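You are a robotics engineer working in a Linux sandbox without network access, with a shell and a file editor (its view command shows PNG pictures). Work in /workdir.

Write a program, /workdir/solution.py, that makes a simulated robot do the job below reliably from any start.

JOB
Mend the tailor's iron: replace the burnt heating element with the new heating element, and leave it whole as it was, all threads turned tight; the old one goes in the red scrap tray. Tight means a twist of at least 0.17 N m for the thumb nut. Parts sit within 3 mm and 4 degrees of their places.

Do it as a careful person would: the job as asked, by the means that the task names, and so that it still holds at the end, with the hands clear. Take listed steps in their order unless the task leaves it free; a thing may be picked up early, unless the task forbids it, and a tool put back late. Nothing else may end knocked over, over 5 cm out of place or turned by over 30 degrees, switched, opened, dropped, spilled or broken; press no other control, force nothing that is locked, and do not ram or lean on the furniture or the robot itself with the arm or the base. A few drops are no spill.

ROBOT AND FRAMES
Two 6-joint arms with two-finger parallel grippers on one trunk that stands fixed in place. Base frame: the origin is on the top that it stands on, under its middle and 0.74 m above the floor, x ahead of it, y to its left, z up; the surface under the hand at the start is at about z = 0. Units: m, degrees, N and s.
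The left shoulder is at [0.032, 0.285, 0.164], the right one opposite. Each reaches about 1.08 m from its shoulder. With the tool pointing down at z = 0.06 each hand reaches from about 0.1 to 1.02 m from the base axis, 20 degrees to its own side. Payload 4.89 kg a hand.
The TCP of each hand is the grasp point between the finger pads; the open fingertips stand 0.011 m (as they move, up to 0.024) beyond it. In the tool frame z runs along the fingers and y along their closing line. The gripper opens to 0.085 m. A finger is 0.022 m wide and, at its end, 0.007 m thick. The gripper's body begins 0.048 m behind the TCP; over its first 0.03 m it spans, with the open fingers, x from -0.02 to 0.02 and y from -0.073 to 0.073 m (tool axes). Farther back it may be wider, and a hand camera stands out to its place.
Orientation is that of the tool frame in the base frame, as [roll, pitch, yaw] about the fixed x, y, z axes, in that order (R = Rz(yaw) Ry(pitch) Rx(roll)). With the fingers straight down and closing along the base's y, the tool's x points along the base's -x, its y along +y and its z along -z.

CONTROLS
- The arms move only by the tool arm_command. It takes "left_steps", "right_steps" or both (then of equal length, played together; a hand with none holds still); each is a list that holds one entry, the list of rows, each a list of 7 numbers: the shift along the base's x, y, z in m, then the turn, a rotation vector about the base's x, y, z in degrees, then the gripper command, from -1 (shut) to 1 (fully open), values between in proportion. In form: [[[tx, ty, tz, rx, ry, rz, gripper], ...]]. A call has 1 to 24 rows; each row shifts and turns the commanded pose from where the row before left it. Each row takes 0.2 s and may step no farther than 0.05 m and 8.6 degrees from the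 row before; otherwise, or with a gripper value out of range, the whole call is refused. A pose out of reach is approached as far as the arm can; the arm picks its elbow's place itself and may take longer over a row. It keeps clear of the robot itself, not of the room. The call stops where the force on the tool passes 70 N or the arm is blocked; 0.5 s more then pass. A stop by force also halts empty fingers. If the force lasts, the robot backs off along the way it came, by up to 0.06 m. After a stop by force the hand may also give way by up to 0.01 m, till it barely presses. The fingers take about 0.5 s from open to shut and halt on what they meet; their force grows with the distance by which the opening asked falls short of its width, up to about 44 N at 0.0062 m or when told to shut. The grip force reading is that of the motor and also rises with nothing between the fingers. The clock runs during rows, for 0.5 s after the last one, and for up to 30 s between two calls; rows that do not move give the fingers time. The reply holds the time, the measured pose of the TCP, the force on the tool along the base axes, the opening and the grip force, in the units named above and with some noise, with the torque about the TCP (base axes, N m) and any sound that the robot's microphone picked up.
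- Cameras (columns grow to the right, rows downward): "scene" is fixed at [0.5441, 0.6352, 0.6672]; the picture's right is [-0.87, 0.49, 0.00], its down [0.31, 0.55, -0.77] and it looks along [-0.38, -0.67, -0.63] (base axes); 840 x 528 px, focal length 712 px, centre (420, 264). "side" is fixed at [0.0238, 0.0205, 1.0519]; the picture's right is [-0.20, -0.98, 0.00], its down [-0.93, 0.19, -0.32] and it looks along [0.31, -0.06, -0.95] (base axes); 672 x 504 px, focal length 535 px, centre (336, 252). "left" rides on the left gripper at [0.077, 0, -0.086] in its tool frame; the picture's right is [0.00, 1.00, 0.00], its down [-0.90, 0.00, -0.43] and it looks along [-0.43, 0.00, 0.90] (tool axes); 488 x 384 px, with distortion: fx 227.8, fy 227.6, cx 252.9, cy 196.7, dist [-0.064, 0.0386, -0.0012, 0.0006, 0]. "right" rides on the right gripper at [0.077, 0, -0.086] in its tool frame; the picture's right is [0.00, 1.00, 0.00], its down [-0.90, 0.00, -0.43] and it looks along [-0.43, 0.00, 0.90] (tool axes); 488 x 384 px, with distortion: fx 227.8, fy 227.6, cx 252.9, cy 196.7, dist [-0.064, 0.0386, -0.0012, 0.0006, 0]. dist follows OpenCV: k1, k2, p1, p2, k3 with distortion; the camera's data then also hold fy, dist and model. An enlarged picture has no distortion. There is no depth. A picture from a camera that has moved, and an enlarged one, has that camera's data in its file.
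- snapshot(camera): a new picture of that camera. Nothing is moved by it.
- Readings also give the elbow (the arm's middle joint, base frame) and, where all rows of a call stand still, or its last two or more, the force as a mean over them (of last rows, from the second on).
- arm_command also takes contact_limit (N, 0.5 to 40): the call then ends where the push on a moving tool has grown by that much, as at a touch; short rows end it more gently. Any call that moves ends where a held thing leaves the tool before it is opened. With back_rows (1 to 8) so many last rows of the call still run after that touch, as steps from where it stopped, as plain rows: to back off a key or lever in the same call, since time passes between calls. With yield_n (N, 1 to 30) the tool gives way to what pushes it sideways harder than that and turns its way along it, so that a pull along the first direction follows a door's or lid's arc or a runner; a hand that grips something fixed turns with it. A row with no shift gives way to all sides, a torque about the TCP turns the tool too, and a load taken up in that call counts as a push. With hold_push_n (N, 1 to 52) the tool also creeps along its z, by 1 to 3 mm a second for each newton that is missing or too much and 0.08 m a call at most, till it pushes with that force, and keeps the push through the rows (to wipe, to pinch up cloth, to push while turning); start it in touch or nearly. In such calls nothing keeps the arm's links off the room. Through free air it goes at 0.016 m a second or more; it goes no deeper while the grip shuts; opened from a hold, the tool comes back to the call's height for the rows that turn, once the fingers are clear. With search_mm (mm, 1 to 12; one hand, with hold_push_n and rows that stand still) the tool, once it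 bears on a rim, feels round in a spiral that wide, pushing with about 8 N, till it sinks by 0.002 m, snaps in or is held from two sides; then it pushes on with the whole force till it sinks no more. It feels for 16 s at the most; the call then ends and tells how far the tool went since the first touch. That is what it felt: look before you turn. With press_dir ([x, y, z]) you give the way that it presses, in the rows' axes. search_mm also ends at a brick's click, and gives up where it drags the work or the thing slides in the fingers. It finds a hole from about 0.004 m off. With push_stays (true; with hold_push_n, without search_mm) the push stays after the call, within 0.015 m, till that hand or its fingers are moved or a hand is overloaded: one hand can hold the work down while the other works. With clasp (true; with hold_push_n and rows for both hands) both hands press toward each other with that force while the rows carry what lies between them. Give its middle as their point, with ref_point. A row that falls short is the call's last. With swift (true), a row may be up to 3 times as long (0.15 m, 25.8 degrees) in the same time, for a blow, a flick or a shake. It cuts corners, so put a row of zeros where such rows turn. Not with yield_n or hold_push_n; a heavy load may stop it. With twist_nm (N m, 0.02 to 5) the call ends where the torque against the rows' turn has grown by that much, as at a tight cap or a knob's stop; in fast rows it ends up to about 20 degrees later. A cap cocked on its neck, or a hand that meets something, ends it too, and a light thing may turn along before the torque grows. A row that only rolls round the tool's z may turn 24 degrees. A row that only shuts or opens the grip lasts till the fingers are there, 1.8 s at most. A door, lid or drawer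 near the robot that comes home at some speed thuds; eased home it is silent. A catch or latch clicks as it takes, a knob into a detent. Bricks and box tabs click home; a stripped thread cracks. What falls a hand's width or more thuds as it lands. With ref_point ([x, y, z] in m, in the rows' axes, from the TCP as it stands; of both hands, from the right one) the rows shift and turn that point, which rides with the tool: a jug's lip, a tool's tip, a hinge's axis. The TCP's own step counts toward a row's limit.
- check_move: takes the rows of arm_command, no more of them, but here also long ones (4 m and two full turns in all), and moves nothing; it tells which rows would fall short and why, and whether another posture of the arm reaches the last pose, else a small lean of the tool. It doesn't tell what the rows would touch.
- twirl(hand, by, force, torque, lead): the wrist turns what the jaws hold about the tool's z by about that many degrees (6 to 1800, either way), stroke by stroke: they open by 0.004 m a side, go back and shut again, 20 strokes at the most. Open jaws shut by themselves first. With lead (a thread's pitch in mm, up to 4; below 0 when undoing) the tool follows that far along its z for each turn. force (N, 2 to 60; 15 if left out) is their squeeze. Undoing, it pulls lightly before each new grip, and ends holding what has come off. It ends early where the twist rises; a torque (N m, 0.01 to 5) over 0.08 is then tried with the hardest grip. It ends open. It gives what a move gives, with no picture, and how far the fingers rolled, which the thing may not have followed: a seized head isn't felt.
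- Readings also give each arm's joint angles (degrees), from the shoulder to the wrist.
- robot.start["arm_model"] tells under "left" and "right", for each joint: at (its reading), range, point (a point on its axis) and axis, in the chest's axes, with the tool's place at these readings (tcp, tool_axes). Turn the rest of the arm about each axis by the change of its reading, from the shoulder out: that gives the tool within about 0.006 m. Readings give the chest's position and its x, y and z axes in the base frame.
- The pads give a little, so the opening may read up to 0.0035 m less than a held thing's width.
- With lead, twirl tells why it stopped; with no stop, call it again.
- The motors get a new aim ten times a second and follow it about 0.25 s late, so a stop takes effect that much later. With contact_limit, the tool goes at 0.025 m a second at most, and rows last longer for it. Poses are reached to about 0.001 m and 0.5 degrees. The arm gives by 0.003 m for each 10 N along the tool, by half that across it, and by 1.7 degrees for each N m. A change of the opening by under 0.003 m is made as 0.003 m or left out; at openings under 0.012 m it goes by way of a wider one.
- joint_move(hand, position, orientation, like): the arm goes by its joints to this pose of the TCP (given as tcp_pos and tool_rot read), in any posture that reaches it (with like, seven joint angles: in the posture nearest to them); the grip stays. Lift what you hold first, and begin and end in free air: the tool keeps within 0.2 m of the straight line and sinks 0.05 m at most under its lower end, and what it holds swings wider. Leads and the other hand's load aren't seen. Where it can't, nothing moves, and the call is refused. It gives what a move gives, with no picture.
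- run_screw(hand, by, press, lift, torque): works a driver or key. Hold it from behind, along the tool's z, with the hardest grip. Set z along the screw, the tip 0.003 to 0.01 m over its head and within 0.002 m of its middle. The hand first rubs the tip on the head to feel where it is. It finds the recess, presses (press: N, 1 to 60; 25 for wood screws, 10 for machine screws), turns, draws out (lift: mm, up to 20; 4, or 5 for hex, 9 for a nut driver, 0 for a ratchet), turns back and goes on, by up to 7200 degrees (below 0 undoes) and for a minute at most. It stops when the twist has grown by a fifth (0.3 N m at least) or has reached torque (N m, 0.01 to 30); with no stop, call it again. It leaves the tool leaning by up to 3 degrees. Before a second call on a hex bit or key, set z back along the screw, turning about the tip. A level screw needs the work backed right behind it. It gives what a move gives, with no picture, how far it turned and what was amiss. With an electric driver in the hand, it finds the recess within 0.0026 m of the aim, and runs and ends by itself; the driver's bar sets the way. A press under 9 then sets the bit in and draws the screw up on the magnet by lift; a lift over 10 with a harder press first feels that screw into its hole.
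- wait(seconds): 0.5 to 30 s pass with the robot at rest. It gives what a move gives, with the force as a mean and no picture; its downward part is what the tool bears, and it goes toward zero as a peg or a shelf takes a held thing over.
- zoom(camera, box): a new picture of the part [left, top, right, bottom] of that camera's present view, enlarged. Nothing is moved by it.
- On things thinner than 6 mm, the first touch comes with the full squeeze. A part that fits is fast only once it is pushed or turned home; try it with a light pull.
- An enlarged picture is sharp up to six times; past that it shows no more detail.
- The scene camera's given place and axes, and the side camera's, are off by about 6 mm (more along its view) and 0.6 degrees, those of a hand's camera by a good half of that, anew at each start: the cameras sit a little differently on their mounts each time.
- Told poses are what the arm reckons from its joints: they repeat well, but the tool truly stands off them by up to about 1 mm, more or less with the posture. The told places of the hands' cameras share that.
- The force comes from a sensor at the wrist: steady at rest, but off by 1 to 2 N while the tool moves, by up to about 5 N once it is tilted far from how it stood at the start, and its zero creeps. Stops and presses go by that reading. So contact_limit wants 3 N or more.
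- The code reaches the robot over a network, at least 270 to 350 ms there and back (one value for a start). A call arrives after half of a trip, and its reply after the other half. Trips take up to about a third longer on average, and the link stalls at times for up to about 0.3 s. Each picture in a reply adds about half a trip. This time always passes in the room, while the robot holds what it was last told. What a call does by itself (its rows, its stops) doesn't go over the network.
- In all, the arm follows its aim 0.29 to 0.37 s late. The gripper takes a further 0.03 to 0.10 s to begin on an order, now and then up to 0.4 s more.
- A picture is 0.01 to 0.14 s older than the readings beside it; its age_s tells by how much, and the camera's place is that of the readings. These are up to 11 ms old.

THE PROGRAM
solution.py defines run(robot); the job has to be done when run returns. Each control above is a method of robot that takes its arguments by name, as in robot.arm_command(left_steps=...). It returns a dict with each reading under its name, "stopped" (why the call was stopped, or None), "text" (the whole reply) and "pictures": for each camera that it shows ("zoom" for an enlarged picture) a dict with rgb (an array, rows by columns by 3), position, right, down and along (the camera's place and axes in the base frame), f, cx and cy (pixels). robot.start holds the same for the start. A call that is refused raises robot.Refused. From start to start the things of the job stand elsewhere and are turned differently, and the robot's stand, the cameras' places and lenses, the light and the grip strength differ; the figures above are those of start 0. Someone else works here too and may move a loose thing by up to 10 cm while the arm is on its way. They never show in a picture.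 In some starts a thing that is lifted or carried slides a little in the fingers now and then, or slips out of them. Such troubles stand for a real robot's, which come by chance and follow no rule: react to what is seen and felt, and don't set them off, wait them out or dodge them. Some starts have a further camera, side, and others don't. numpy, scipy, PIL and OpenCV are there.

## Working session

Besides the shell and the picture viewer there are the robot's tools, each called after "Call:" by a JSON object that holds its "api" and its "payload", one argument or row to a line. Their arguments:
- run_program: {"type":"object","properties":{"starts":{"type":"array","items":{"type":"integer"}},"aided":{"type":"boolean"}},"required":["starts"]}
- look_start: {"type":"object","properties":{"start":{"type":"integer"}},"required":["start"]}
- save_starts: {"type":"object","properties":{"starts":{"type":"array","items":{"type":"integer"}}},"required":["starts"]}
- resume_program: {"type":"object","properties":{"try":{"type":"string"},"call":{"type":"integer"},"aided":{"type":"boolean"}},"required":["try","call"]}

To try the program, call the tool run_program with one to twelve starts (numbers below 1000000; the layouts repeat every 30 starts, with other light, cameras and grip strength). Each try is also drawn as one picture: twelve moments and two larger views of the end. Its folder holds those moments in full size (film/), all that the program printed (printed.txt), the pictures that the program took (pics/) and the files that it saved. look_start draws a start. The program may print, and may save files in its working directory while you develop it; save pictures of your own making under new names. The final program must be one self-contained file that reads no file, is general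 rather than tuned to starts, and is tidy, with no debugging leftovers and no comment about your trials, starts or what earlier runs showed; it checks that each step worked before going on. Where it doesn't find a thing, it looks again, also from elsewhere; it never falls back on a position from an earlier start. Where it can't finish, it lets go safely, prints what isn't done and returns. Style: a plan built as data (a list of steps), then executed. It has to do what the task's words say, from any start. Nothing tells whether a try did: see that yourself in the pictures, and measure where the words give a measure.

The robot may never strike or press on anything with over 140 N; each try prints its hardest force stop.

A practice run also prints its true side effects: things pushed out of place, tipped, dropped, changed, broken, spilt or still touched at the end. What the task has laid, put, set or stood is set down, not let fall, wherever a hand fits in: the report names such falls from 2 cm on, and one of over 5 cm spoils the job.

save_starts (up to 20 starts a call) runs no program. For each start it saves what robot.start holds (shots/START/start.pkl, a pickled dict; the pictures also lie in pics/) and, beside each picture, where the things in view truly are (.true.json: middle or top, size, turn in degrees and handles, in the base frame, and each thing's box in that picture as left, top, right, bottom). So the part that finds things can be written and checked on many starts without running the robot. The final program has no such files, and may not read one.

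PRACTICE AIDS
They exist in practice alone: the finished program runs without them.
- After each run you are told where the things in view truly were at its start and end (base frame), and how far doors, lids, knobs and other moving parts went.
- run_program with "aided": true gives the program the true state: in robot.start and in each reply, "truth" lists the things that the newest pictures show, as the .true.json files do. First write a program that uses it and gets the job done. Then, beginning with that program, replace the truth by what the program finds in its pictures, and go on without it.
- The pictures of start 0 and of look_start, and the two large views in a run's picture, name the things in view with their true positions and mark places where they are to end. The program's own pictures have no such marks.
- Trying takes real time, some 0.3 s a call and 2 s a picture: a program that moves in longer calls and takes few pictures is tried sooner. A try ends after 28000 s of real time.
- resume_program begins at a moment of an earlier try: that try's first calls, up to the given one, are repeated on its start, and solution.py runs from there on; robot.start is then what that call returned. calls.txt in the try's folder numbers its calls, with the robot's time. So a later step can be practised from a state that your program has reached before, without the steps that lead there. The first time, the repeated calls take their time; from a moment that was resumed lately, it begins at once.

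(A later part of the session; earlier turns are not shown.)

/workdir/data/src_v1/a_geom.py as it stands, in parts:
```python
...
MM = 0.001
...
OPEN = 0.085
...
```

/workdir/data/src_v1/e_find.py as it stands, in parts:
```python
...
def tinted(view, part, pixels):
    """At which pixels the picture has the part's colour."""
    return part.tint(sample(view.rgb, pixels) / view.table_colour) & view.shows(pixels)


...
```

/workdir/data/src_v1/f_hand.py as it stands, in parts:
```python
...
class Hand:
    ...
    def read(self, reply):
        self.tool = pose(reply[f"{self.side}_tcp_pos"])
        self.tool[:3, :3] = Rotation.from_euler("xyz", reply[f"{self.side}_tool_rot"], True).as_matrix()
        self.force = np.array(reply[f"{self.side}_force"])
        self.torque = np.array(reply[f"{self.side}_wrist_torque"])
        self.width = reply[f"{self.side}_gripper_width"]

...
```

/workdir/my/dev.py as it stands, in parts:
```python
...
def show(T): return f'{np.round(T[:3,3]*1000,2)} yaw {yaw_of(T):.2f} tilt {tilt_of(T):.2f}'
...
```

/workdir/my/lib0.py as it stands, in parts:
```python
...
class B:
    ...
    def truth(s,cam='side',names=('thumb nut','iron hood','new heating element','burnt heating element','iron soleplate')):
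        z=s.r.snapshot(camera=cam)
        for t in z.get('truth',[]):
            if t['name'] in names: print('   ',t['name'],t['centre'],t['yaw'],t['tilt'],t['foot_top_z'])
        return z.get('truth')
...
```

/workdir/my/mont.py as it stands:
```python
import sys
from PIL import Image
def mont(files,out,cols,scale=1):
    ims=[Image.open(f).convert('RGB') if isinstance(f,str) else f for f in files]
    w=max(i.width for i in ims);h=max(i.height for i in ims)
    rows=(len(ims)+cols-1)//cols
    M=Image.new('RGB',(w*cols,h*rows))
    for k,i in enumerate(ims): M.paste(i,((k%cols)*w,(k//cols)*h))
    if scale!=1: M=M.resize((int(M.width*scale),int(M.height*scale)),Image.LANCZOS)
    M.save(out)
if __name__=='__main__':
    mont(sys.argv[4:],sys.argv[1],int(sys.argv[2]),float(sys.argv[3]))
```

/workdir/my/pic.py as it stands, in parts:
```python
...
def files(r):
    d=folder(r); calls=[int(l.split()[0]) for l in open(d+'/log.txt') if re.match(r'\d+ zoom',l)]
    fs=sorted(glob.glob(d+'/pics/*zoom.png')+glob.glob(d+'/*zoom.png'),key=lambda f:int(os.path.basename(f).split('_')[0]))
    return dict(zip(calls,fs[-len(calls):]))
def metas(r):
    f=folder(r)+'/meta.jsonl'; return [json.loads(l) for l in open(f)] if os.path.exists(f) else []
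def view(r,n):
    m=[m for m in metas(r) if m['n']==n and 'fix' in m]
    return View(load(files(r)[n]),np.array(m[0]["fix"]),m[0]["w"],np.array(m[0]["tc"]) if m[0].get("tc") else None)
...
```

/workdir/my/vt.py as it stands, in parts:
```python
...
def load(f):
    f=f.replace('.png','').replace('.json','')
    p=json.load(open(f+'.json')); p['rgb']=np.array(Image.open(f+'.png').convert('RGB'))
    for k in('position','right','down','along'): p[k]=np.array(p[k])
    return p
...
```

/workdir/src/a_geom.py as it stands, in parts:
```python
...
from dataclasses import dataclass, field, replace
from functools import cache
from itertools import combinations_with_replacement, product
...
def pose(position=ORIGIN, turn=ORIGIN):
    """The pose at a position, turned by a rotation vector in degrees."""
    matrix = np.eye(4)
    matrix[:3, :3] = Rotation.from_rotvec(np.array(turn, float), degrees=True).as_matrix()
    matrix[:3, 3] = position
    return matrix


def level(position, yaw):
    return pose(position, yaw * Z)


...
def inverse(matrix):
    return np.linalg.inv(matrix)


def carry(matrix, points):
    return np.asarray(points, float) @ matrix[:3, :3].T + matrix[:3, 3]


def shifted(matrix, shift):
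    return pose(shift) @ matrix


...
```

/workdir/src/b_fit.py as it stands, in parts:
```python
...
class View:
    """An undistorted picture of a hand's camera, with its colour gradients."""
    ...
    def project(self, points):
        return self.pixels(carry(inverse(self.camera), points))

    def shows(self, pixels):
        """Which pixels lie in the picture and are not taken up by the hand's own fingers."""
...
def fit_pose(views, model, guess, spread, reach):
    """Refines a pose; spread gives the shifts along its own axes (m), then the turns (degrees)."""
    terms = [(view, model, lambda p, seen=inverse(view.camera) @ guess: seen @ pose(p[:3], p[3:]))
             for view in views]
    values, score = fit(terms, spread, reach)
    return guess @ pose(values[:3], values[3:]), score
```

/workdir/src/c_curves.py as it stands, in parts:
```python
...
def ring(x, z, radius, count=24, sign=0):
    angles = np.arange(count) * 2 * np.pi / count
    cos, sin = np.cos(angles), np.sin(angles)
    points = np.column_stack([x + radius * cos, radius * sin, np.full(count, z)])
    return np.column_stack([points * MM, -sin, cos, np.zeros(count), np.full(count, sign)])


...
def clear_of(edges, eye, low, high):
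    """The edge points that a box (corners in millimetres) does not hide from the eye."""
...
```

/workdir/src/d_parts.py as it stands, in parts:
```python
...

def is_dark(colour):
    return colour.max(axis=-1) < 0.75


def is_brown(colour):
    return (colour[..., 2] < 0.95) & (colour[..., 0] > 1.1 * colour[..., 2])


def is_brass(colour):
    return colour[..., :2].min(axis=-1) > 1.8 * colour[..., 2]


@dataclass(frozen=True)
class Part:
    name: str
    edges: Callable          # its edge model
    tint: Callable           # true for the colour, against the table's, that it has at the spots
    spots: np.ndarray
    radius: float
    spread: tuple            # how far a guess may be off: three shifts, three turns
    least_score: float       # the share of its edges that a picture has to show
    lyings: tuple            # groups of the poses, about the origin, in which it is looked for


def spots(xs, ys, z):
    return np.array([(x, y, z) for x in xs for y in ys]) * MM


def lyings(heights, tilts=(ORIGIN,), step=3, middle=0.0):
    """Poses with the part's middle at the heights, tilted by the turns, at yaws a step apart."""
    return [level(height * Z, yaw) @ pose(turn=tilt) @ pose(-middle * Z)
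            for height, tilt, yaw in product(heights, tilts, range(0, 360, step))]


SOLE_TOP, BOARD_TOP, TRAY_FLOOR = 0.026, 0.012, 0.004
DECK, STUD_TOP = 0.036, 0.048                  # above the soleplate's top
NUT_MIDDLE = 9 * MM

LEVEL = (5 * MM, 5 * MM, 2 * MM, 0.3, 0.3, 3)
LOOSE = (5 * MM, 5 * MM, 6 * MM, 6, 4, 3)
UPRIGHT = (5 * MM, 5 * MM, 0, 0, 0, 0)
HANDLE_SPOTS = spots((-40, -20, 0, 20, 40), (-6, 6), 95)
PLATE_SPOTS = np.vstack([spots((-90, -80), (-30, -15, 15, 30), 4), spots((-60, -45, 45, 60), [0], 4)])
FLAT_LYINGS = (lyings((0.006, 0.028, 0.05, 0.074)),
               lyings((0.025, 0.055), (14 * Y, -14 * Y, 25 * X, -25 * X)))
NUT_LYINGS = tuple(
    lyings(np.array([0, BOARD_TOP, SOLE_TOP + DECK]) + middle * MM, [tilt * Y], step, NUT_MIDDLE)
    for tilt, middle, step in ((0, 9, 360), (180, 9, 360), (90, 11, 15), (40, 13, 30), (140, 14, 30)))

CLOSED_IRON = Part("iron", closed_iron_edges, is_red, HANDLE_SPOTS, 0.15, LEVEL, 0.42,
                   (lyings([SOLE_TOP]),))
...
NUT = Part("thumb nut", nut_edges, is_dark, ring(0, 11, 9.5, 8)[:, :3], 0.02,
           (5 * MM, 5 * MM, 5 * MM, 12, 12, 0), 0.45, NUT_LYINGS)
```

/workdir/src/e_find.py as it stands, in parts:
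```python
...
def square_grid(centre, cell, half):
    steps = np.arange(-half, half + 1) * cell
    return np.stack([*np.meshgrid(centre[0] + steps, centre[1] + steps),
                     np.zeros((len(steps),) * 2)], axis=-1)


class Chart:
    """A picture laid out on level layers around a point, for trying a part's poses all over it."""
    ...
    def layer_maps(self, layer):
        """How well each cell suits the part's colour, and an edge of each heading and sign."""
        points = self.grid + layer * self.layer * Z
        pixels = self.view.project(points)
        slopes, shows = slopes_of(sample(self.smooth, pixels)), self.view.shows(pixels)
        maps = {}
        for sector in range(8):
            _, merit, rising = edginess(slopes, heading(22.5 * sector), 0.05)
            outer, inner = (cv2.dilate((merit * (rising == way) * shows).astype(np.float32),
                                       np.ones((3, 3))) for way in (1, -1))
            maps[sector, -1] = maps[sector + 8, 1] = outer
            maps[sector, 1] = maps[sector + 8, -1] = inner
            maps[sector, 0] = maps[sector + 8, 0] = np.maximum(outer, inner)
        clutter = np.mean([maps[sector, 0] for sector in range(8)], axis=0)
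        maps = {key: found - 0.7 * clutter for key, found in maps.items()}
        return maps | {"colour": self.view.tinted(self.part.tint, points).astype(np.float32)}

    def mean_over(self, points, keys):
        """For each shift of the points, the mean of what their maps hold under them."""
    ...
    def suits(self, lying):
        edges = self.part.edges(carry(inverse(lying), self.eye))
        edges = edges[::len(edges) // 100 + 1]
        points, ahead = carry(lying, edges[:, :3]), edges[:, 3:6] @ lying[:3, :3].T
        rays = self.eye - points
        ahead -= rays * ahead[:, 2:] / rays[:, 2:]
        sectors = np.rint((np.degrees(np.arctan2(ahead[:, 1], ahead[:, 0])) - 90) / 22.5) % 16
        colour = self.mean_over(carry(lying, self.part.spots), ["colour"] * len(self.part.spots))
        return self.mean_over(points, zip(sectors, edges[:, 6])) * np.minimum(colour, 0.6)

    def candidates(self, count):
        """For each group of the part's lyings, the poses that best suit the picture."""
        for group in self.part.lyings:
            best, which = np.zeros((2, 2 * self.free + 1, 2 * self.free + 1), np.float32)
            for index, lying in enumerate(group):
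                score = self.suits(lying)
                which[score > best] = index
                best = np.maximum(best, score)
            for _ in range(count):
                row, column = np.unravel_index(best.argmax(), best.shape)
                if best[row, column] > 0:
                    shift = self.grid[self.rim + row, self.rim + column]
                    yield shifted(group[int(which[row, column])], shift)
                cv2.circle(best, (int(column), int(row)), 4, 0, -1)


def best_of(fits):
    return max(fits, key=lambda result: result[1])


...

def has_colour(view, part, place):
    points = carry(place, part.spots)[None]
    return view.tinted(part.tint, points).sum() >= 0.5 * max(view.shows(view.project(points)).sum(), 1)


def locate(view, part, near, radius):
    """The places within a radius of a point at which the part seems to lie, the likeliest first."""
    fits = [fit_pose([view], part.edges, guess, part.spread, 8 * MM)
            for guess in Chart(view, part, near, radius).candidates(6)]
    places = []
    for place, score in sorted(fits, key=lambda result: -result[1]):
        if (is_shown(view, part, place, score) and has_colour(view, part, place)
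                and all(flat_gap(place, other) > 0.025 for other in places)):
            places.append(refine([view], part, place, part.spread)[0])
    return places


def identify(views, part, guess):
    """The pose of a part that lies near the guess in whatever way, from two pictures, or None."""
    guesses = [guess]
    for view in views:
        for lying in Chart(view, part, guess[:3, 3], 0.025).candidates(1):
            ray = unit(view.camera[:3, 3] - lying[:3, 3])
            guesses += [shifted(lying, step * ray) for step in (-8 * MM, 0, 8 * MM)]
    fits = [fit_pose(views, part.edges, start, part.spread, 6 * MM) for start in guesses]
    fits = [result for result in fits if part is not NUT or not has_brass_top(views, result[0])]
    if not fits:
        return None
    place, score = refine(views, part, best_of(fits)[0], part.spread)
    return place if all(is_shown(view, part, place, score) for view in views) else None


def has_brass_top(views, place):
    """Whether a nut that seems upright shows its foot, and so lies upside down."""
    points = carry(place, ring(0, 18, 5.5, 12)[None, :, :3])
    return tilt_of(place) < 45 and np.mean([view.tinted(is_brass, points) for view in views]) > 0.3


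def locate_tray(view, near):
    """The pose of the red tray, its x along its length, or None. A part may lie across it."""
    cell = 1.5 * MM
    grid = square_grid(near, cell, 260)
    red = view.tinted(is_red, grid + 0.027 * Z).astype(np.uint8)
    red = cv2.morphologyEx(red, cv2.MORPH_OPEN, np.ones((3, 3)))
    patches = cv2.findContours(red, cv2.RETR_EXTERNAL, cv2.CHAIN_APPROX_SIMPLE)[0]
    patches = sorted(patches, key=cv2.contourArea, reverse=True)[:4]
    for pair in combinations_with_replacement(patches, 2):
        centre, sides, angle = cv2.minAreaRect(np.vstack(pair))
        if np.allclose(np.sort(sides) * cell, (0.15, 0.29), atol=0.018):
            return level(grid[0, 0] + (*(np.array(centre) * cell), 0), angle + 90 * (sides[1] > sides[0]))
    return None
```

```bash
cd /workdir/my && python3 - <<'E'
import re
p='/workdir/src/e_find.py'; s=open(p).read()
a=s.index('    def candidates(self, count):'); b=s.index('def best_of')
s=s[:a].rstrip()+'''


def candidates(views, part, near, radius, count):
    """For each group of the part's lyings, the poses around a point that best suit the pictures."""
    charts = [Chart(view, part, near, radius) for view in views]
    shifts = square_grid(near, charts[0].cell, charts[0].free)
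    for group in part.lyings:
        best, which = np.zeros((2, *shifts.shape[:2]), np.float32)
        for index, lying in enumerate(group):
            score = sum(chart.suits(lying) for chart in charts)
            which[score > best] = index
            best = np.maximum(best, score)
        for _ in range(count):
            row, column = np.unravel_index(best.argmax(), best.shape)
            if best[row, column] > 0:
                yield shifted(group[int(which[row, column])], shifts[row, column])
            cv2.circle(best, (int(column), int(row)), 4, 0, -1)


'''+s[b:]
s=s.replace("for guess in Chart(view, part, near, radius).candidates(6)]","for guess in candidates([view], part, near, radius, 6)]")
a=s.index('    guesses = [guess]\n'); b=s.index('    fits = [fit_pose(views, part.edges, start')
s=s[:a]+"    guesses = [guess, *candidates(views, part, guess[:3, 3], 0.03, 2)]\n"+s[b:]
open(p,'w').write(s)
p='/workdir/src/d_parts.py'; s=open(p).read()
s=s.replace("np.array([0, BOARD_TOP, SOLE_TOP + DECK]) + middle * MM","(np.array([0, 6, 12, 24, 30, 62]) + middle) * MM")
open(p,'w').write(s)
E
cat > /tmp/t2.py <<'E'
import sys; sys.path.insert(0,'/workdir/my')
from pic import *
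import time
r,r0='024_start21','014_start21'
fix=np.array([m for m in metas(r0) if 'fix' in m][-1]['fix']); F=files(r)
w=View(load(F[3]),fix,OPEN); tc=w.table_colour
V={n:View(load(F[n]),fix,.044,tc) for n in F}
T=level((.285,.179,.011),-25)@pose(turn=90*Y)@pose(-9*MM*Z)
for ns in ((4,),(7,9),(9,11),(11,13)):
    t=time.time(); vs=[V[n] for n in ns]
    G=list(candidates(vs,NUT,T[:3,3],0.03 if len(ns)>1 else .12,2)); print(ns,time.time()-t)
    for g in G:
        T2,s=fit_pose(vs,NUT.edges,g,NUT.spread,6*MM)
        print('  ',np.round(carry(g,9*MM*Z)*1e3,1),np.round(g[:3,2],2),'->',np.round(carry(T2,9*MM*Z)*1e3,1),np.round(T2[:3,2],2),round(s,2))
for n in (4,7,9,11):
    c=Chart(V[n],NUT,carry(T,9*MM*Z),0.01)
    print(n,[round(float(c.suits(level(.011*Z,y)@pose(turn=90*Y)@pose(-9*MM*Z)).max()),3) for y in range(-25,335,30)],c.suits(level(0*Z,0)).max())
E
python3 /tmp/t2.py
```

```text
(4,) 3.9359028339385986
   [281.8 176.6  39. ] [0. 0. 1.] -> [283.8 177.3  38.4] [-0.02  0.04  1.  ] 0.62
   [276.8 175.3  71. ] [0. 0. 1.] -> [280.3 174.9  70.9] [ 0.04 -0.07  1.  ] 0.61
   [279.3 176.6  71. ] [ 0.  0. -1.] -> [281.1 175.1  70.6] [-0.    0.09 -1.  ] 0.54
   [284.3 177.8  39. ] [ 0.  0. -1.] -> [284.8 177.5  39. ] [-0.03 -0.02 -1.  ] 0.48
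   [299.3 132.8  35. ] [1. 0. 0.] -> [297.9 133.   36.1] [0.99 0.08 0.15] 0.72
   [250.6  77.8  17. ] [0. 1. 0.] -> [248.8  76.9  16.9] [-0.03  1.   -0.06] 0.56
   [281.8 177.8  43. ] [0.32 0.56 0.77] -> [283.1 176.5  42.5] [0.3  0.56 0.77] 0.55
   [286.8 179.1  19. ] [0.32 0.56 0.77] -> [286.5 177.3  19.3] [0.31 0.54 0.78] 0.62
   [284.3 179.1  38. ] [-0.32 -0.56 -0.77] -> [285.3 178.7  37.7] [-0.24 -0.6  -0.76] 0.58
   [278.1 175.3  76. ] [-0.32 -0.56 -0.77] -> [280.3 175.4  76.5] [-0.28 -0.62 -0.74] 0.37
(7, 9) 2.2417266368865967
   [286.8 182.8   9. ] [0. 0. 1.] -> [287.2 179.9   9.6] [-0.01 -0.06  1.  ] 0.33
   [285.6 177.8   9. ] [0. 0. 1.] -> [287.  178.4   8.2] [-0.01 -0.04  1.  ] 0.45
   [289.3 182.8   9. ] [ 0.  0. -1.] -> [289.3 180.9   7.1] [ 0.08 -0.04 -1.  ] 0.47
   [284.3 181.6  21. ] [ 0.  0. -1.] -> [286.4 178.8  19. ] [ 0.02 -0.08 -1.  ] 0.41
   [286.8 181.6  11. ] [ 0.87 -0.5   0.  ] -> [285.  179.1  10.8] [ 0.91 -0.41  0.07] 0.72
   [291.8 180.3  11. ] [-0.87  0.5   0.  ] -> [288.8 177.4  10.3] [-0.91  0.4  -0.06] 0.59
   [285.6 180.3  13. ] [0.32 0.56 0.77] -> [286.  178.2  12.8] [0.29 0.56 0.78] 0.42
   [289.3 184.1  13. ] [-0.56 -0.32  0.77] -> [286.3 180.1  11.8] [-0.59 -0.36  0.72] 0.51
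   [288.1 182.8  14. ] [-0.32 -0.56 -0.77] -> [287.6 180.2  12.4] [-0.3  -0.61 -0.73] 0.49
   [285.6 177.8  14. ] [ 0.32  0.56 -0.77] -> [286.3 177.7  13.3] [ 0.29  0.49 -0.82] 0.48
(9, 11) 2.423074722290039
   [288.1 180.3   9. ] [0. 0. 1.] -> [287.9 177.6   7.7] [-0.07  0.07  0.99] 0.54
   [284.3 176.6   9. ] [0. 0. 1.] -> [286.8 177.4   9. ] [0.02 0.12 0.99] 0.45
   [289.3 181.6   9. ] [ 0.  0. -1.] -> [289.2 180.8   7.2] [ 0.07 -0.11 -0.99] 0.53
   [285.6 177.8  15. ] [ 0.  0. -1.] -> [286.3 177.8  15.5] [ 0.02 -0.1  -1.  ] 0.5
   [286.8 181.6  11. ] [-0.5  -0.87  0.  ] -> [287.8 178.7  11.3] [-0.46 -0.88  0.08] 0.53
   [290.6 177.8  11. ] [-0.97  0.26  0.  ] -> [288.3 177.4  12.7] [-0.91  0.4  -0.08] 0.63
   [286.8 180.3  13. ] [-0.32 -0.56  0.77] -> [288.1 179.5  12.8] [-0.34 -0.6   0.72] 0.57
   [285.6 175.3  13. ] [0.32 0.56 0.77] -> [286.9 177.2  11.2] [0.24 0.55 0.8 ] 0.56
   [286.8 179.1  14. ] [-0.32 -0.56 -0.77] -> [287.3 179.5  14.3] [-0.2  -0.56 -0.8 ] 0.51
   [276.8 169.1  44. ] [-0.32 -0.56 -0.77] -> [279.1 169.4  42.5] [-0.24 -0.52 -0.82] 0.31
(11, 13) 1.8975636959075928
   [285.6 179.1   9. ] [0. 0. 1.] -> [287.9 178.    7.4] [-0.04  0.09  1.  ] 0.5
   [290.6 180.3   9. ] [0. 0. 1.] -> [288.2 178.    8.1] [-0.14  0.06  0.99] 0.44
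   [288.1 180.3   9. ] [ 0.  0. -1.] -> [287.7 178.5  12.1] [ 0.08 -0.14 -0.99] 0.47
   [280.6 171.6  39. ] [ 0.  0. -1.] -> [281.2 171.8  38.1] [ 0.11  0.13 -0.99] 0.35
   [285.6 180.3  11. ] [ 0.97 -0.26  0.  ] -> [285.  179.6  11.1] [ 0.9  -0.43  0.07] 0.79
   [290.6 177.8  11. ] [-0.97  0.26  0.  ] -> [288.8 178.   11. ] [-0.9   0.42 -0.07] 0.64
   [284.3 179.1  13. ] [0.32 0.56 0.77] -> [286.2 177.   12.6] [0.3  0.53 0.8 ] 0.44
   [289.3 176.6  13. ] [-0.56  0.32  0.77] -> [289.1 177.9  11.7] [-0.62  0.36  0.7 ] 0.48
   [286.8 177.8  14. ] [-0.32 -0.56 -0.77] -> [287.4 179.5  13.9] [-0.21 -0.54 -0.81] 0.46
   [285.6 182.8  14. ] [-0.   -0.64 -0.77] -> [286.6 180.3  11.6] [ 0.08 -0.65 -0.76] 0.43
4 [0.238, 0.17, 0.165, 0.22, 0.153, 0.149, 0.251, 0.199, 0.197, 0.21, 0.142, 0.145] 0.241487
7 [0.269, 0.165, 0.174, 0.207, 0.155, 0.191, 0.273, 0.187, 0.246, 0.213, 0.169, 0.194] 0.22968233
9 [0.202, 0.112, 0.195, 0.231, 0.236, 0.236, 0.209, 0.116, 0.189, 0.195, 0.189, 0.204] 0.22360493
11 [0.266, 0.215, 0.213, 0.27, 0.215, 0.166, 0.278, 0.267, 0.259, 0.286, 0.25, 0.154] 0.2616423
```

```bash
cd /workdir && ls shots/0 shots/0/pics; python3 - <<'E'
import glob,numpy as np
from PIL import Image
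import sys; sys.path.insert(0,'my')
from mont import mont
ims=[]
for s in list(range(32))+[60,61]:
    f=glob.glob(f'shots/{s}/pics/*left.png')[0]; im=Image.open(f).convert('RGB'); a=np.array(im)
    print(s,np.median(a[:256],axis=(0,1)),end=' | ')
    ims.append(im)
mont(ims,'/tmp/m.png',7,0.45)
E
```

```text
shots/0:
pics
start.pkl

shots/0/pics:
000_left.json
000_left.png
000_left.true.json
000_right.json
000_right.png
000_right.true.json
000_scene.json
000_scene.png
000_scene.true.json
000_side.json
000_side.png
000_side.true.json
0 [149. 142. 122.] | 1 [142. 133. 116.] | 2 [136. 136. 133.] | 3 [102.  94.  85.] | 4 [115. 111. 107.] | 5 [104. 102.  84.] | 6 [119. 111. 104.] | 7 [120. 113. 108.] | 8 [135. 125. 111.] | 9 [118. 122. 122.] | 10 [119. 111.  95.] | 11 [118. 109. 101.] | 12 [138. 138. 139.] | 13 [109. 109. 108.] | 14 [107. 103.  96.] | 15 [111. 113. 113.] | 16 [97. 90. 79.] | 17 [99. 99. 96.] | 18 [114. 109. 106.] | 19 [139. 130. 114.] | 20 [115. 101.  92.] | 21 [111. 113. 108.] | 22 [134. 123. 108.] | 23 [104.  92.  88.] | 24 [106. 100.  83.] | 25 [95. 94. 93.] | 26 [116.  92.  70.] | 27 [105.  90.  80.] | 28 [96. 97. 97.] | 29 [143. 140. 136.] | 30 [146. 147. 148.] | 31 [103. 100.  88.] | 60 [127. 116. 106.] | 61 [95. 94. 81.] | 
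```

View /tmp/m.png

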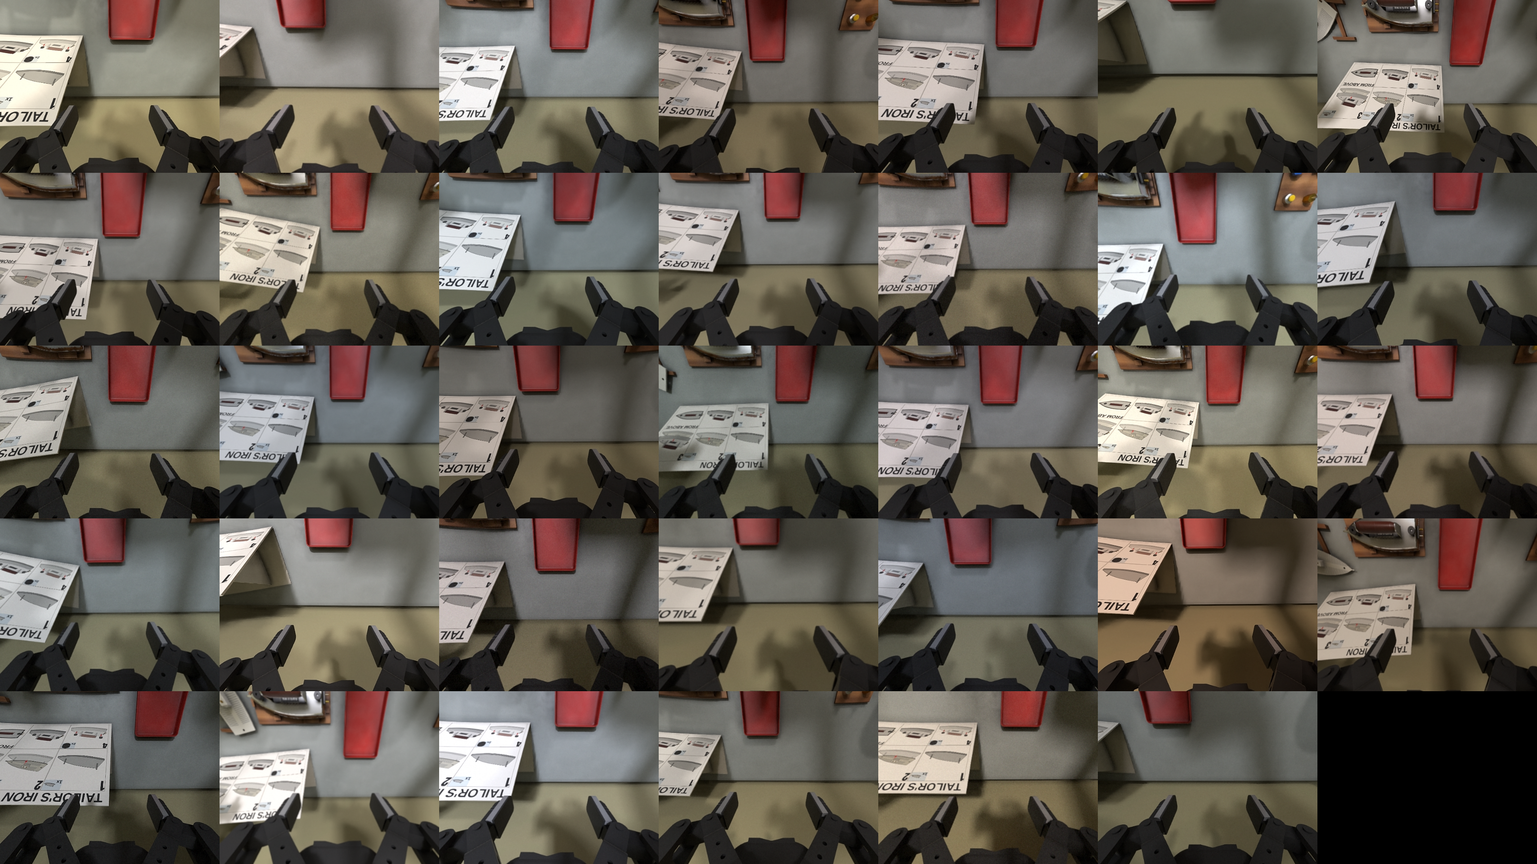

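```bash
cd /workdir/my && python3 - <<'E'
p='/workdir/src/d_parts.py'; s=open(p).read()
a=s.index('def is_dark(colour):'); b=s.index('def lyings(')
s=s[:a]+'''def is_brown(colour):
    return (colour[..., 2] < 0.95) & (colour[..., 0] > 1.1 * colour[..., 2])


def is_brass(colour):
    return colour[..., :2].min(axis=-1) > 1.8 * colour[..., 2]


def is_dark(colour):
    return (colour.max(axis=-1) < 0.75) & ~is_brass(colour)


def spots(xs, ys, z):
    return np.array([(x, y, z) for x in xs for y in ys]) * MM


def handle_colours(_eye):
    return [(is_red, spots((-40, -20, 0, 20, 40), (-6, 6), 95))]


def plate_colours(tint, _eye):
    return [(tint, spots((-90, -80), (-30, -15, 15, 30), 4)), (tint, spots((-60, -45, 45, 60), [0], 4))]


def nut_colours(eye):
    knurl = clear_of(np.vstack([ring(0, 11, 9, 8), ring(0, 16, 5.5, 8)]), eye, (-8, -8, 0), (8, 8, 4))
    foot = clear_of(ring(0, 1.5, 5.5, 16), eye, (-11.5, -11.5, 4.3), (11.5, 11.5, 17.6))
    return [(is_dark, knurl[:, :3]), (is_brass, foot[:, :3])]


@dataclass(frozen=True)
class Part:
    name: str
    edges: Callable          # its edge model
    colours: Callable        # lists, for an eye, colour tests and the spots that pass them
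    radius: float
    spread: tuple            # how far a guess may be off: three shifts, three turns
    least_score: float       # the share of its edges that a picture has to show
    least_colour: float      # the share of its spots that have to show their colour
    lyings: tuple            # groups of the poses, about the origin, in which it is looked for


'''+s[b:]
a=s.index('HANDLE_SPOTS ='); b=s.index('FLAT_LYINGS =')
s=s[:a]+s[b:]
a=s.index('CLOSED_IRON =')
s=s[:a]+'''CLOSED_IRON = Part("iron", closed_iron_edges, handle_colours, 0.15, LEVEL, 0.42, 0.5,
                   (lyings([SOLE_TOP]),))
HOOD = Part("hood", hood_edges, handle_colours, 0.15, LOOSE, 0.4, 0.5, FLAT_LYINGS)
NEW = Part("new element", element_edges, partial(plate_colours, is_pale), 0.14, LOOSE, 0.5, 0.5,
           FLAT_LYINGS)
BURNT = replace(NEW, name="burnt element", colours=partial(plate_colours, is_brown))
NUT = Part("thumb nut", nut_edges, nut_colours, 0.02, (5 * MM, 5 * MM, 5 * MM, 12, 12, 0), 0.45, 0.8,
           NUT_LYINGS)
'''
open(p,'w').write(s)

p='/workdir/src/a_geom.py'; s=open(p).read()
s=s.replace("from functools import cache","from functools import cache, partial")
open(p,'w').write(s)

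p='/workdir/src/e_find.py'; s=open(p).read()
s=s.replace('''        return maps | {"colour": self.view.tinted(self.part.tint, points).astype(np.float32)}''',
'''        return maps | {tint: self.view.tinted(tint, points).astype(np.float32)
                       for tint, _ in self.part.colours(self.eye)}''')
s=s.replace('''        edges = self.part.edges(carry(inverse(lying), self.eye))
        edges = edges[::len(edges) // 100 + 1]
''','''        eye = carry(inverse(lying), self.eye)
        edges = self.part.edges(eye)
        edges = edges[::len(edges) // 100 + 1]
''')
s=s.replace('''        colour = self.mean_over(carry(lying, self.part.spots), ["colour"] * len(self.part.spots))
        return self.mean_over(points, zip(sectors, edges[:, 6])) * np.minimum(colour, 0.6)
''','''        tints, marks = zip(*((tint, spot) for tint, some in self.part.colours(eye) for spot in some))
        colour = np.minimum(self.mean_over(carry(lying, marks), tints), self.part.least_colour + 0.15)
        return self.mean_over(points, zip(sectors, edges[:, 6])) * colour ** 2
''')
a=s.index('def has_colour('); b=s.index('def locate(')
s=s[:a]+'''def has_colour(view, part, place):
    passed = shown = 0
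    for tint, marks in part.colours(carry(inverse(place), view.camera[:3, 3])):
        if len(marks):
            passed += view.tinted(tint, carry(place, marks)[None]).sum()
            shown += view.shows(view.project(carry(place, marks))).sum()
    return passed >= part.least_colour * max(shown, 1)


'''+s[b:]
s=s.replace("if part is not NUT or not has_brass_top(views, result[0])]","if all(has_colour(view, part, result[0]) for view in views)]")
a=s.index('def has_brass_top('); b=s.index('def locate_tray(')
s=s[:a]+s[b:]
open(p,'w').write(s)
E
cat > /tmp/t2.py <<'E'
import sys; sys.path.insert(0,'/workdir/my')
from pic import *
import time
def share(view,part,place):
    passed = shown = 0
    for tint, marks in part.colours(carry(inverse(place), view.camera[:3, 3])):
        if len(marks):
            passed += view.tinted(tint, carry(place, marks)[None]).sum()
            shown += view.shows(view.project(carry(place, marks))).sum()
    return round(passed/max(shown,1),2)
for r,r0,p in (('023_start16','014_start16',(.381,.190,0)),('024_start21','014_start21',(.285,.179,0))):
  fix=np.array([m for m in metas(r0) if 'fix' in m][-1]['fix']); F=files(r)
  w=View(load(F[3]),fix,OPEN); tc=w.table_colour
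  V={n:View(load(F[n]),fix,.044,tc) for n in F}
  for ns in ((4,),(7,9),(9,11),(11,13)):
    t=time.time(); vs=[V[n] for n in ns]
    G=list(candidates(vs,NUT,np.array(p),0.03 if len(ns)>1 else .12,2)); print(ns,time.time()-t)
    for g in G:
        T2,s=fit_pose(vs,NUT.edges,g,NUT.spread,6*MM)
        if s>.45: print('  ',np.round(carry(g,9*MM*Z)*1e3,1),np.round(g[:3,2],2),'->',np.round(carry(T2,9*MM*Z)*1e3,1),np.round(T2[:3,2],2),round(s,2),[share(v,NUT,T2) for v in vs])
E
python3 /tmp/t2.py
```

```text
(4,) 4.334822654724121
   [307.2 152.5  71. ] [0. 0. 1.] -> [306.4 151.5  70.8] [-0.03  0.04  1.  ] 0.52 [np.float64(0.88)]
   [358.5 185.   71. ] [ 0.  0. -1.] -> [359.8 186.8  70.8] [ 0.06  0.04 -1.  ] 0.62 [np.float64(1.0)]
   [372.2 188.8  33. ] [ 0.  0. -1.] -> [373.3 188.9  30.1] [ 0.08  0.03 -1.  ] 0.91 [np.float64(1.0)]
   [357.2 185.   73. ] [-0.87 -0.5   0.  ] -> [357.6 186.3  72.1] [-0.86 -0.5  -0.04] 0.55 [np.float64(0.81)]
   [371.  187.5  35. ] [-0.71 -0.71  0.  ] -> [371.1 188.6  35.7] [-0.72 -0.68  0.1 ] 0.58 [np.float64(0.65)]
   [307.2 155.   75. ] [-0.32 -0.56  0.77] -> [306.3 154.5  75.6] [-0.28 -0.53  0.8 ] 0.57 [np.float64(1.0)]
   [314.8 155.   43. ] [-0.32 -0.56  0.77] -> [314.3 153.6  43.1] [-0.29 -0.49  0.82] 0.61 [np.float64(0.88)]
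   [374.8 188.8  38. ] [ 0.64  0.   -0.77] -> [374.7 189.   37.2] [ 0.6  0.1 -0.8] 0.55 [np.float64(1.0)]
   [382.2 190.   20. ] [ 0.64  0.   -0.77] -> [380.5 190.1  18. ] [ 0.39  0.01 -0.92] 0.75 [np.float64(1.0)]
(7, 9) 2.6961326599121094
   [386.  192.5   9. ] [0. 0. 1.] -> [382.8 190.5   5.4] [-0.1  -0.04  0.99] 0.46 [np.float64(0.31), np.float64(0.31)]
   [381. 190.   9.] [ 0.  0. -1.] -> [380.7 190.3   8.4] [-0.    0.02 -1.  ] 0.9 [np.float64(1.0), np.float64(1.0)]
   [376.  191.2  21. ] [ 0.  0. -1.] -> [380.2 189.8  11.2] [ 0.04 -0.02 -1.  ] 0.72 [np.float64(1.0), np.float64(1.0)]
   [378.5 191.2  19. ] [-0.56  0.32  0.77] -> [378.8 191.   16.6] [-0.56  0.25  0.79] 0.45 [np.float64(0.56), np.float64(0.69)]
   [383.5 193.8  14. ] [ 0.56  0.32 -0.77] -> [383.1 191.2   9.6] [ 0.33  0.15 -0.93] 0.71 [np.float64(1.0), np.float64(1.0)]
   [378.5 195.   14. ] [ 0.    0.64 -0.77] -> [381.1 193.2  11. ] [ 0.06  0.43 -0.9 ] 0.64 [np.float64(1.0), np.float64(1.0)]
(9, 11) 2.715059757232666
   [381.  191.2   9. ] [ 0.  0. -1.] -> [380.5 190.7   9. ] [-0.02  0.02 -1.  ] 0.92 [np.float64(1.0), np.float64(1.0)]
   [378.5 186.2  21. ] [ 0.  0. -1.] -> [378.9 187.5  18.2] [ 0.07 -0.07 -0.99] 0.5 [np.float64(0.29), np.float64(1.0)]
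   [381.  187.5  11. ] [-0. -1.  0.] -> [380.3 190.3  12.2] [-0.04 -0.99  0.15] 0.52 [np.float64(0.16), np.float64(0.5)]
   [381.  188.8  13. ] [-0.32 -0.56  0.77] -> [379.9 189.2  13.5] [-0.29 -0.53  0.8 ] 0.51 [np.float64(0.5), np.float64(0.56)]
   [383.5 191.2  14. ] [ 0.64  0.   -0.77] -> [383.3 190.9   9.4] [ 0.37  0.07 -0.93] 0.67 [np.float64(1.0), np.float64(1.0)]
   [379.8 187.5  14. ] [-0.32 -0.56 -0.77] -> [380.3 189.7  12.9] [-0.06 -0.3  -0.95] 0.7 [np.float64(1.0), np.float64(0.88)]
(11, 13) 2.0522613525390625
   [376.  191.2   9. ] [0. 0. 1.] -> [380.4 190.7   5.4] [ 0.01 -0.03  1.  ] 0.81 [np.float64(0.31), np.float64(0.31)]
   [381. 190.  15.] [0. 0. 1.] -> [379.9 190.1   9.2] [0.06 0.04 1.  ] 0.63 [np.float64(0.31), np.float64(0.31)]
   [381.  191.2   9. ] [ 0.  0. -1.] -> [380.5 190.6   9.1] [-0.02  0.02 -1.  ] 0.93 [np.float64(1.0), np.float64(1.0)]
   [381.  192.5  13. ] [-0.56  0.32  0.77] -> [380.6 189.8   8.7] [-0.54  0.32  0.78] 0.48 [np.float64(0.44), np.float64(0.56)]
   [379.8 187.5  13. ] [-0.56 -0.32  0.77] -> [381.3 188.9  11.5] [-0.58 -0.26  0.77] 0.46 [np.float64(0.56), np.float64(0.62)]
   [382.2 192.5  14. ] [ 0.56  0.32 -0.77] -> [383.1 191.6   9.3] [ 0.34  0.17 -0.93] 0.63 [np.float64(1.0), np.float64(1.0)]
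(4,) 4.9840381145477295
   [281.2 176.5  71. ] [0. 0. 1.] -> [280.8 175.2  70.1] [-0.01 -0.08  1.  ] 0.6 [np.float64(0.88)]
   [287.5 176.5  15. ] [0. 0. 1.] -> [287.  178.7  15.6] [0.07 0.05 1.  ] 0.52 [np.float64(0.88)]
   [282.5 176.5  35. ] [ 0.87 -0.5   0.  ] -> [283.6 177.7  34.2] [ 0.91 -0.41 -0.1 ] 0.55 [np.float64(1.0)]
   [277.5 174.   73. ] [ 0.87 -0.5   0.  ] -> [279.1 175.9  71.9] [ 0.88 -0.46 -0.11] 0.59 [np.float64(0.88)]
   [277.5 175.2  75. ] [ 0.56 -0.32  0.77] -> [279.5 174.9  74.5] [ 0.55 -0.37  0.74] 0.52 [np.float64(1.0)]
   [285. 179.  19.] [0.32 0.56 0.77] -> [286.4 177.3  19.5] [0.33 0.53 0.78] 0.65 [np.float64(0.94)]
   [282.5 177.8  38. ] [ 0.56 -0.32 -0.77] -> [284.4 177.7  38.5] [ 0.57 -0.36 -0.74] 0.47 [np.float64(0.52)]
   [277.5 175.2  76. ] [ 0.64  0.   -0.77] -> [279.4 174.5  75.5] [ 0.63 -0.05 -0.77] 0.55 [np.float64(0.48)]
(7, 9) 2.2229249477386475
   [283.8 180.2   9. ] [ 0.  0. -1.] -> [286.7 177.2  11.1] [-0.01 -0.16 -0.99] 0.49 [np.float64(0.1), np.float64(0.11)]
   [285. 179.  11.] [ 0.87 -0.5   0.  ] -> [285.1 179.1  10.7] [ 0.91 -0.41  0.07] 0.71 [np.float64(0.84), np.float64(1.0)]
   [288.7 182.8  11. ] [ 0.87 -0.5   0.  ] -> [285.1 179.   10.5] [ 0.91 -0.41  0.07] 0.75 [np.float64(0.84), np.float64(1.0)]
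   [285.  181.5  13. ] [ 0.56 -0.32  0.77] -> [285.8 178.9   9.2] [ 0.69 -0.38  0.62] 0.52 [np.float64(1.0), np.float64(1.0)]
(9, 11) 1.9294373989105225
   [290.  180.2   9. ] [0. 0. 1.] -> [288.1 178.1   7.6] [-0.1   0.05  0.99] 0.51 [np.float64(0.88), np.float64(0.88)]
   [285.  181.5   9. ] [ 0.  0. -1.] -> [289.2 180.8   7.4] [ 0.09 -0.1  -0.99] 0.53 [np.float64(0.11), np.float64(0.26)]
   [285. 179.  11.] [ 0.87 -0.5   0.  ] -> [284.8 179.1  12.6] [ 0.9  -0.42  0.09] 0.77 [np.float64(1.0), np.float64(1.0)]
   [281.2 175.2  23. ] [ 0.87 -0.5   0.  ] -> [281.6 175.2  24.3] [ 0.9  -0.43  0.08] 0.5 [np.float64(0.62), np.float64(1.0)]
   [286.2 177.8  13. ] [0.32 0.56 0.77] -> [287.  177.2  11. ] [0.23 0.55 0.8 ] 0.56 [np.float64(0.94), np.float64(0.94)]
   [290.  181.5  13. ] [-0.32 -0.56  0.77] -> [288.2 179.5  12.8] [-0.35 -0.6   0.72] 0.57 [np.float64(0.94), np.float64(0.94)]
   [285.  177.8  14. ] [ 0.56 -0.32 -0.77] -> [287.  178.6  15. ] [ 0.55 -0.36 -0.76] 0.46 [np.float64(0.56), np.float64(0.54)]
(11, 13) 1.9274771213531494
   [287.5 180.2   9. ] [0. 0. 1.] -> [288.2 178.    7.9] [-0.12  0.07  0.99] 0.47 [np.float64(0.88), np.float64(0.75)]
   [286.2 180.2  11. ] [ 0.97 -0.26  0.  ] -> [285.  179.6  11.1] [ 0.9  -0.43  0.07] 0.79 [np.float64(1.0), np.float64(0.88)]
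   [282.5 176.5  17. ] [ 0.87 -0.5   0.  ] -> [283.9 178.3  15.3] [ 0.9  -0.43  0.1 ] 0.6 [np.float64(1.0), np.float64(0.91)]
   [285.  181.5  13. ] [ 0.32 -0.56  0.77] -> [285.6 179.6  11.2] [ 0.34 -0.53  0.78] 0.45 [np.float64(0.94), np.float64(0.94)]
   [288.7 176.5  13. ] [-0.56  0.32  0.77] -> [289.1 177.9  11.7] [-0.62  0.36  0.7 ] 0.49 [np.float64(1.0), np.float64(0.69)]
```

```bash
cd /workdir/my && python3 - <<'E'
p='/workdir/src/e_find.py'; s=open(p).read()
s=s.replace("self.part.least_colour + 0.15)","1.4 * self.part.least_colour)")
open(p,'w').write(s)
p='/workdir/src/d_parts.py'; s=open(p).read()
s=s.replace("0), 0.45, 0.8,","0), 0.45, 0.7,")
open(p,'w').write(s)
E
grep -h "locate\|=====" ../data/r014_start2/log.txt | cut -c1-200; grep -h -B3 "# locate" ../data/r014_start2/log.txt | cut -c1-300; ls ../data/v0 | head -50; cat ../data/v0/truth.json | head -c 600
```

```text
===== 0 find the iron call 0
   # locate iron [290.9, -71.5, 27.0] y-90.0 t0.2
===== 1 calibrate the right camera call 5
===== 2 calibrate the left camera call 18
===== 3 take off the heel nut call 32
===== 4 take off the tip nut call 96
===== 5 take off the hood call 164
===== 6 put the burnt element in the tray call 180
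===== 7 put in the new element call 195
   # locate new element [222.1, -300.2, 13.9] y-178.2 t5.1
===== 8 put on the hood call 224
===== 9 screw on the heel nut call 245
4 12.1 l 18 d [-130.0, -420.0, -50.2] 0  -> [280.0, 0.4, 369.5] [180.0, -0.1, 180.0] F [-0.2, 0.2, 1.0] T [-0.03, -0.01, 0.01] w 0.0853 j6 45.9  
5 zoom {'camera': 'left', 'box': [0, 0, 488, 384]} [new [204, -300, 22] -178 4] [hood [290, -76, 76] -90 0] [nut [290, 26, 71] -90 0] [nut [290, -162, 71] -90 0] [soleplate [290, -85, 43] -90 0] [tray [355, 195, 14] -90 0] [leaflet [589, -227, 133] -89 0] [element [330, -340, 7] -90 0]
   # refine iron [290.9, -71.5, 27.0] y-90.0 t0.2 s0.63 sup [1.  0.8] guess [290.9, -71.6, 26.5] y-90.0 t0.1
   # locate iron [290.9, -71.5, 27.0] y-90.0 t0.2
--
197 535.8 r 5 d [16.9, 52.0, -50.2] 0  -> [426.4, -367.2, 370.1] [-179.8, -14.7, 180.0] F [-0.2, 0.1, 1.0] T [0.01, -0.05, 0.01] w 0.0853 j6 -10.6  
198 zoom {'camera': 'right', 'box': [0, 0, 488, 384]} 
   # refine new element [222.1, -300.2, 13.9] y-178.2 t5.1 s0.92 sup [0.97 0.92] guess [221.8, -300.1, 12.9] y-178.1 t4.9
   # locate new element [222.1, -300.2, 13.9] y-178.2 t5.1
002_zoom.json
002_zoom.png
134_zoom.json
134_zoom.png
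136_zoom.json
136_zoom.png
139_zoom.json
139_zoom.png
141_zoom.json
141_zoom.png
144_zoom.json
144_zoom.png
146_zoom.json
146_zoom.png
148_zoom.json
148_zoom.png
151_zoom.json
151_zoom.png
155_zoom.json
155_zoom.png
158_zoom.json
158_zoom.png
160_zoom.json
160_zoom.png
163_zoom.json
163_zoom.png
167_zoom.json
167_zoom.png
169_zoom.json
169_zoom.png
172_zoom.json
172_zoom.png
174_zoom.json
174_zoom.png
177_zoom.json
177_zoom.png
179_zoom.json
179_zoom.png
180_zoom.json
180_zoom.png
181_zoom.json
181_zoom.png
182_zoom.json
182_zoom.png
fixL.npy
fixR.npy
truth.json
[{"name": "new heating element", "centre": [0.265, -0.315, 0.024], "size": [0.238, 0.098, 0.024], "yaw": -99.0, "tilt": 4, "foot_top_z": [0.007, 0.04]}, {"name": "iron hood", "centre": [0.24, -0.026, 0.076], "size": [0.275, 0.114, 0.099], "yaw": -90.0, "tilt": 0, "foot_top_z": [0.026, 0.125]}, {"name": "thumb nut", "centre": [0.24, 0.076, 0.071], "size": [0.024, 0.024, 0.018], "yaw": -90.0, "tilt": 0, "foot_top_z": [0.062, 0.08]}, {"name": "thumb nut", "centre": [0.24, -0.112, 0.071], "size": [0.024, 0.024, 0.018], "yaw": -90.0, "tilt": 0, "foot_top_z": [0.062, 0.08]}, {"name": "red scrap tray
```

```bash
cd /workdir/my && cat > t3.py <<'E'
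from pic import *
import time
for s in (0,2,6,7,16,21,23,28):
    d=f'/workdir/data/v{s}'; fs=sorted(glob.glob(d+'/*zoom.png')); tr=json.load(open(d+'/truth.json'))
    g=lambda n:[t for t in tr if t['name'].startswith(n)][0]
    R=View(load(fs[0]),np.load(d+'/fixR.npy'),OPEN); L=View(load(fs[1]),np.eye(4),OPEN)
    t=time.time(); a=locate(L,CLOSED_IRON,np.array([.28,0,0]),.3); t1=time.time()
    b=locate(R,NEW,np.array([.28,-.3,0]),.25); t2=time.time()
    print(s,[show(x) for x in a],g('sole')['centre'],round(t1-t,1),'\n   ',[show(x) for x in b],g('new')['centre'],g('new')['yaw'],g('new')['tilt'],round(t2-t1,1))
E
python3 t3.py
```

```text
Traceback (most recent call last):
  File "/workdir/my/t3.py", line 9, in <module>
    print(s,[show(x) for x in a],g('sole')['centre'],round(t1-t,1),'\n   ',[show(x) for x in b],g('new')['centre'],g('new')['yaw'],g('new')['tilt'],round(t2-t1,1))
                                 ~^^^^^^^^
  File "/workdir/my/t3.py", line 5, in <lambda>
    g=lambda n:[t for t in tr if t['name'].startswith(n)][0]
               ~~~~~~~~~~~~~~~~~~~~~~~~~~~~~~~~~~~~~~~~~~^^^
IndexError: list index out of range
```

```bash
cd /workdir/my && sed -i "s/g('sole')/g('iron hood')/" t3.py && python3 t3.py
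```

```text
0 ['[240.93 -18.65  27.19] yaw -89.67 tilt 0.47'] [0.24, -0.026, 0.076] 3.4 
    ['[ 266.34 -298.62   13.03] yaw -99.35 tilt 3.24'] [0.265, -0.315, 0.024] -99.0 4 9.9
2 ['[290.91 -72.13  27.16] yaw -90.07 tilt 0.29'] [0.29, -0.076, 0.076] 3.5 
    ['[ 220.33 -299.8    13.35] yaw -178.04 tilt 4.04'] [0.204, -0.3, 0.022] -178.0 4 8.6
6 ['[287.22 -68.    23.08] yaw -90.41 tilt 0.34'] [0.29, -0.076, 0.076] 3.9 
    ['[ 334.83 -434.8     8.43] yaw -49.06 tilt 5.40'] [0.348, -0.447, 0.02] -49.0 5 9.6
7 ['[293.94  29.67  25.23] yaw -90.09 tilt 0.21'] [0.29, 0.024, 0.076] 4.6 
    ['[ 292.14 -303.5     5.9 ] yaw 144.18 tilt 6.10'] [0.276, -0.298, 0.025] 144.0 6 9.4
16 ['[288.83  33.65  22.56] yaw -89.88 tilt 0.38'] [0.29, 0.024, 0.076] 3.5 
    ['[ 386.89 -302.84    9.96] yaw -174.99 tilt 10.83'] [0.373, -0.307, 0.022] -175.0 12 7.2
21 ['[240.41  30.04  24.96] yaw -89.29 tilt 0.16'] [0.24, 0.024, 0.076] 2.7 
    ['[ 189.82 -266.24   15.78] yaw 173.59 tilt 4.93'] [0.174, -0.266, 0.023] 174.0 5 7.1
23 ['[239.46  28.15  26.96] yaw -89.75 tilt 0.03'] [0.24, 0.024, 0.076] 3.2 
    ['[ 221.85 -212.21   16.81] yaw -4.97 tilt 0.69'] [0.237, -0.212, 0.026] -5.0 0 9.8Traceback (most recent call last):
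  File "/workdir/my/t3.py", line 6, in <module>
    R=View(load(fs[0]),np.load(d+'/fixR.npy'),OPEN); L=View(load(fs[1]),np.eye(4),OPEN)
                       ~~~~~~~^^^^^^^^^^^^^^^
    fid = stack.enter_context(open(os.fspath(file), "rb"))
                              ~~~~^^^^^^^^^^^^^^^^^^^^^^^
FileNotFoundError: [Errno 2] No such file or directory: '/workdir/data/v28/fixR.npy'
```

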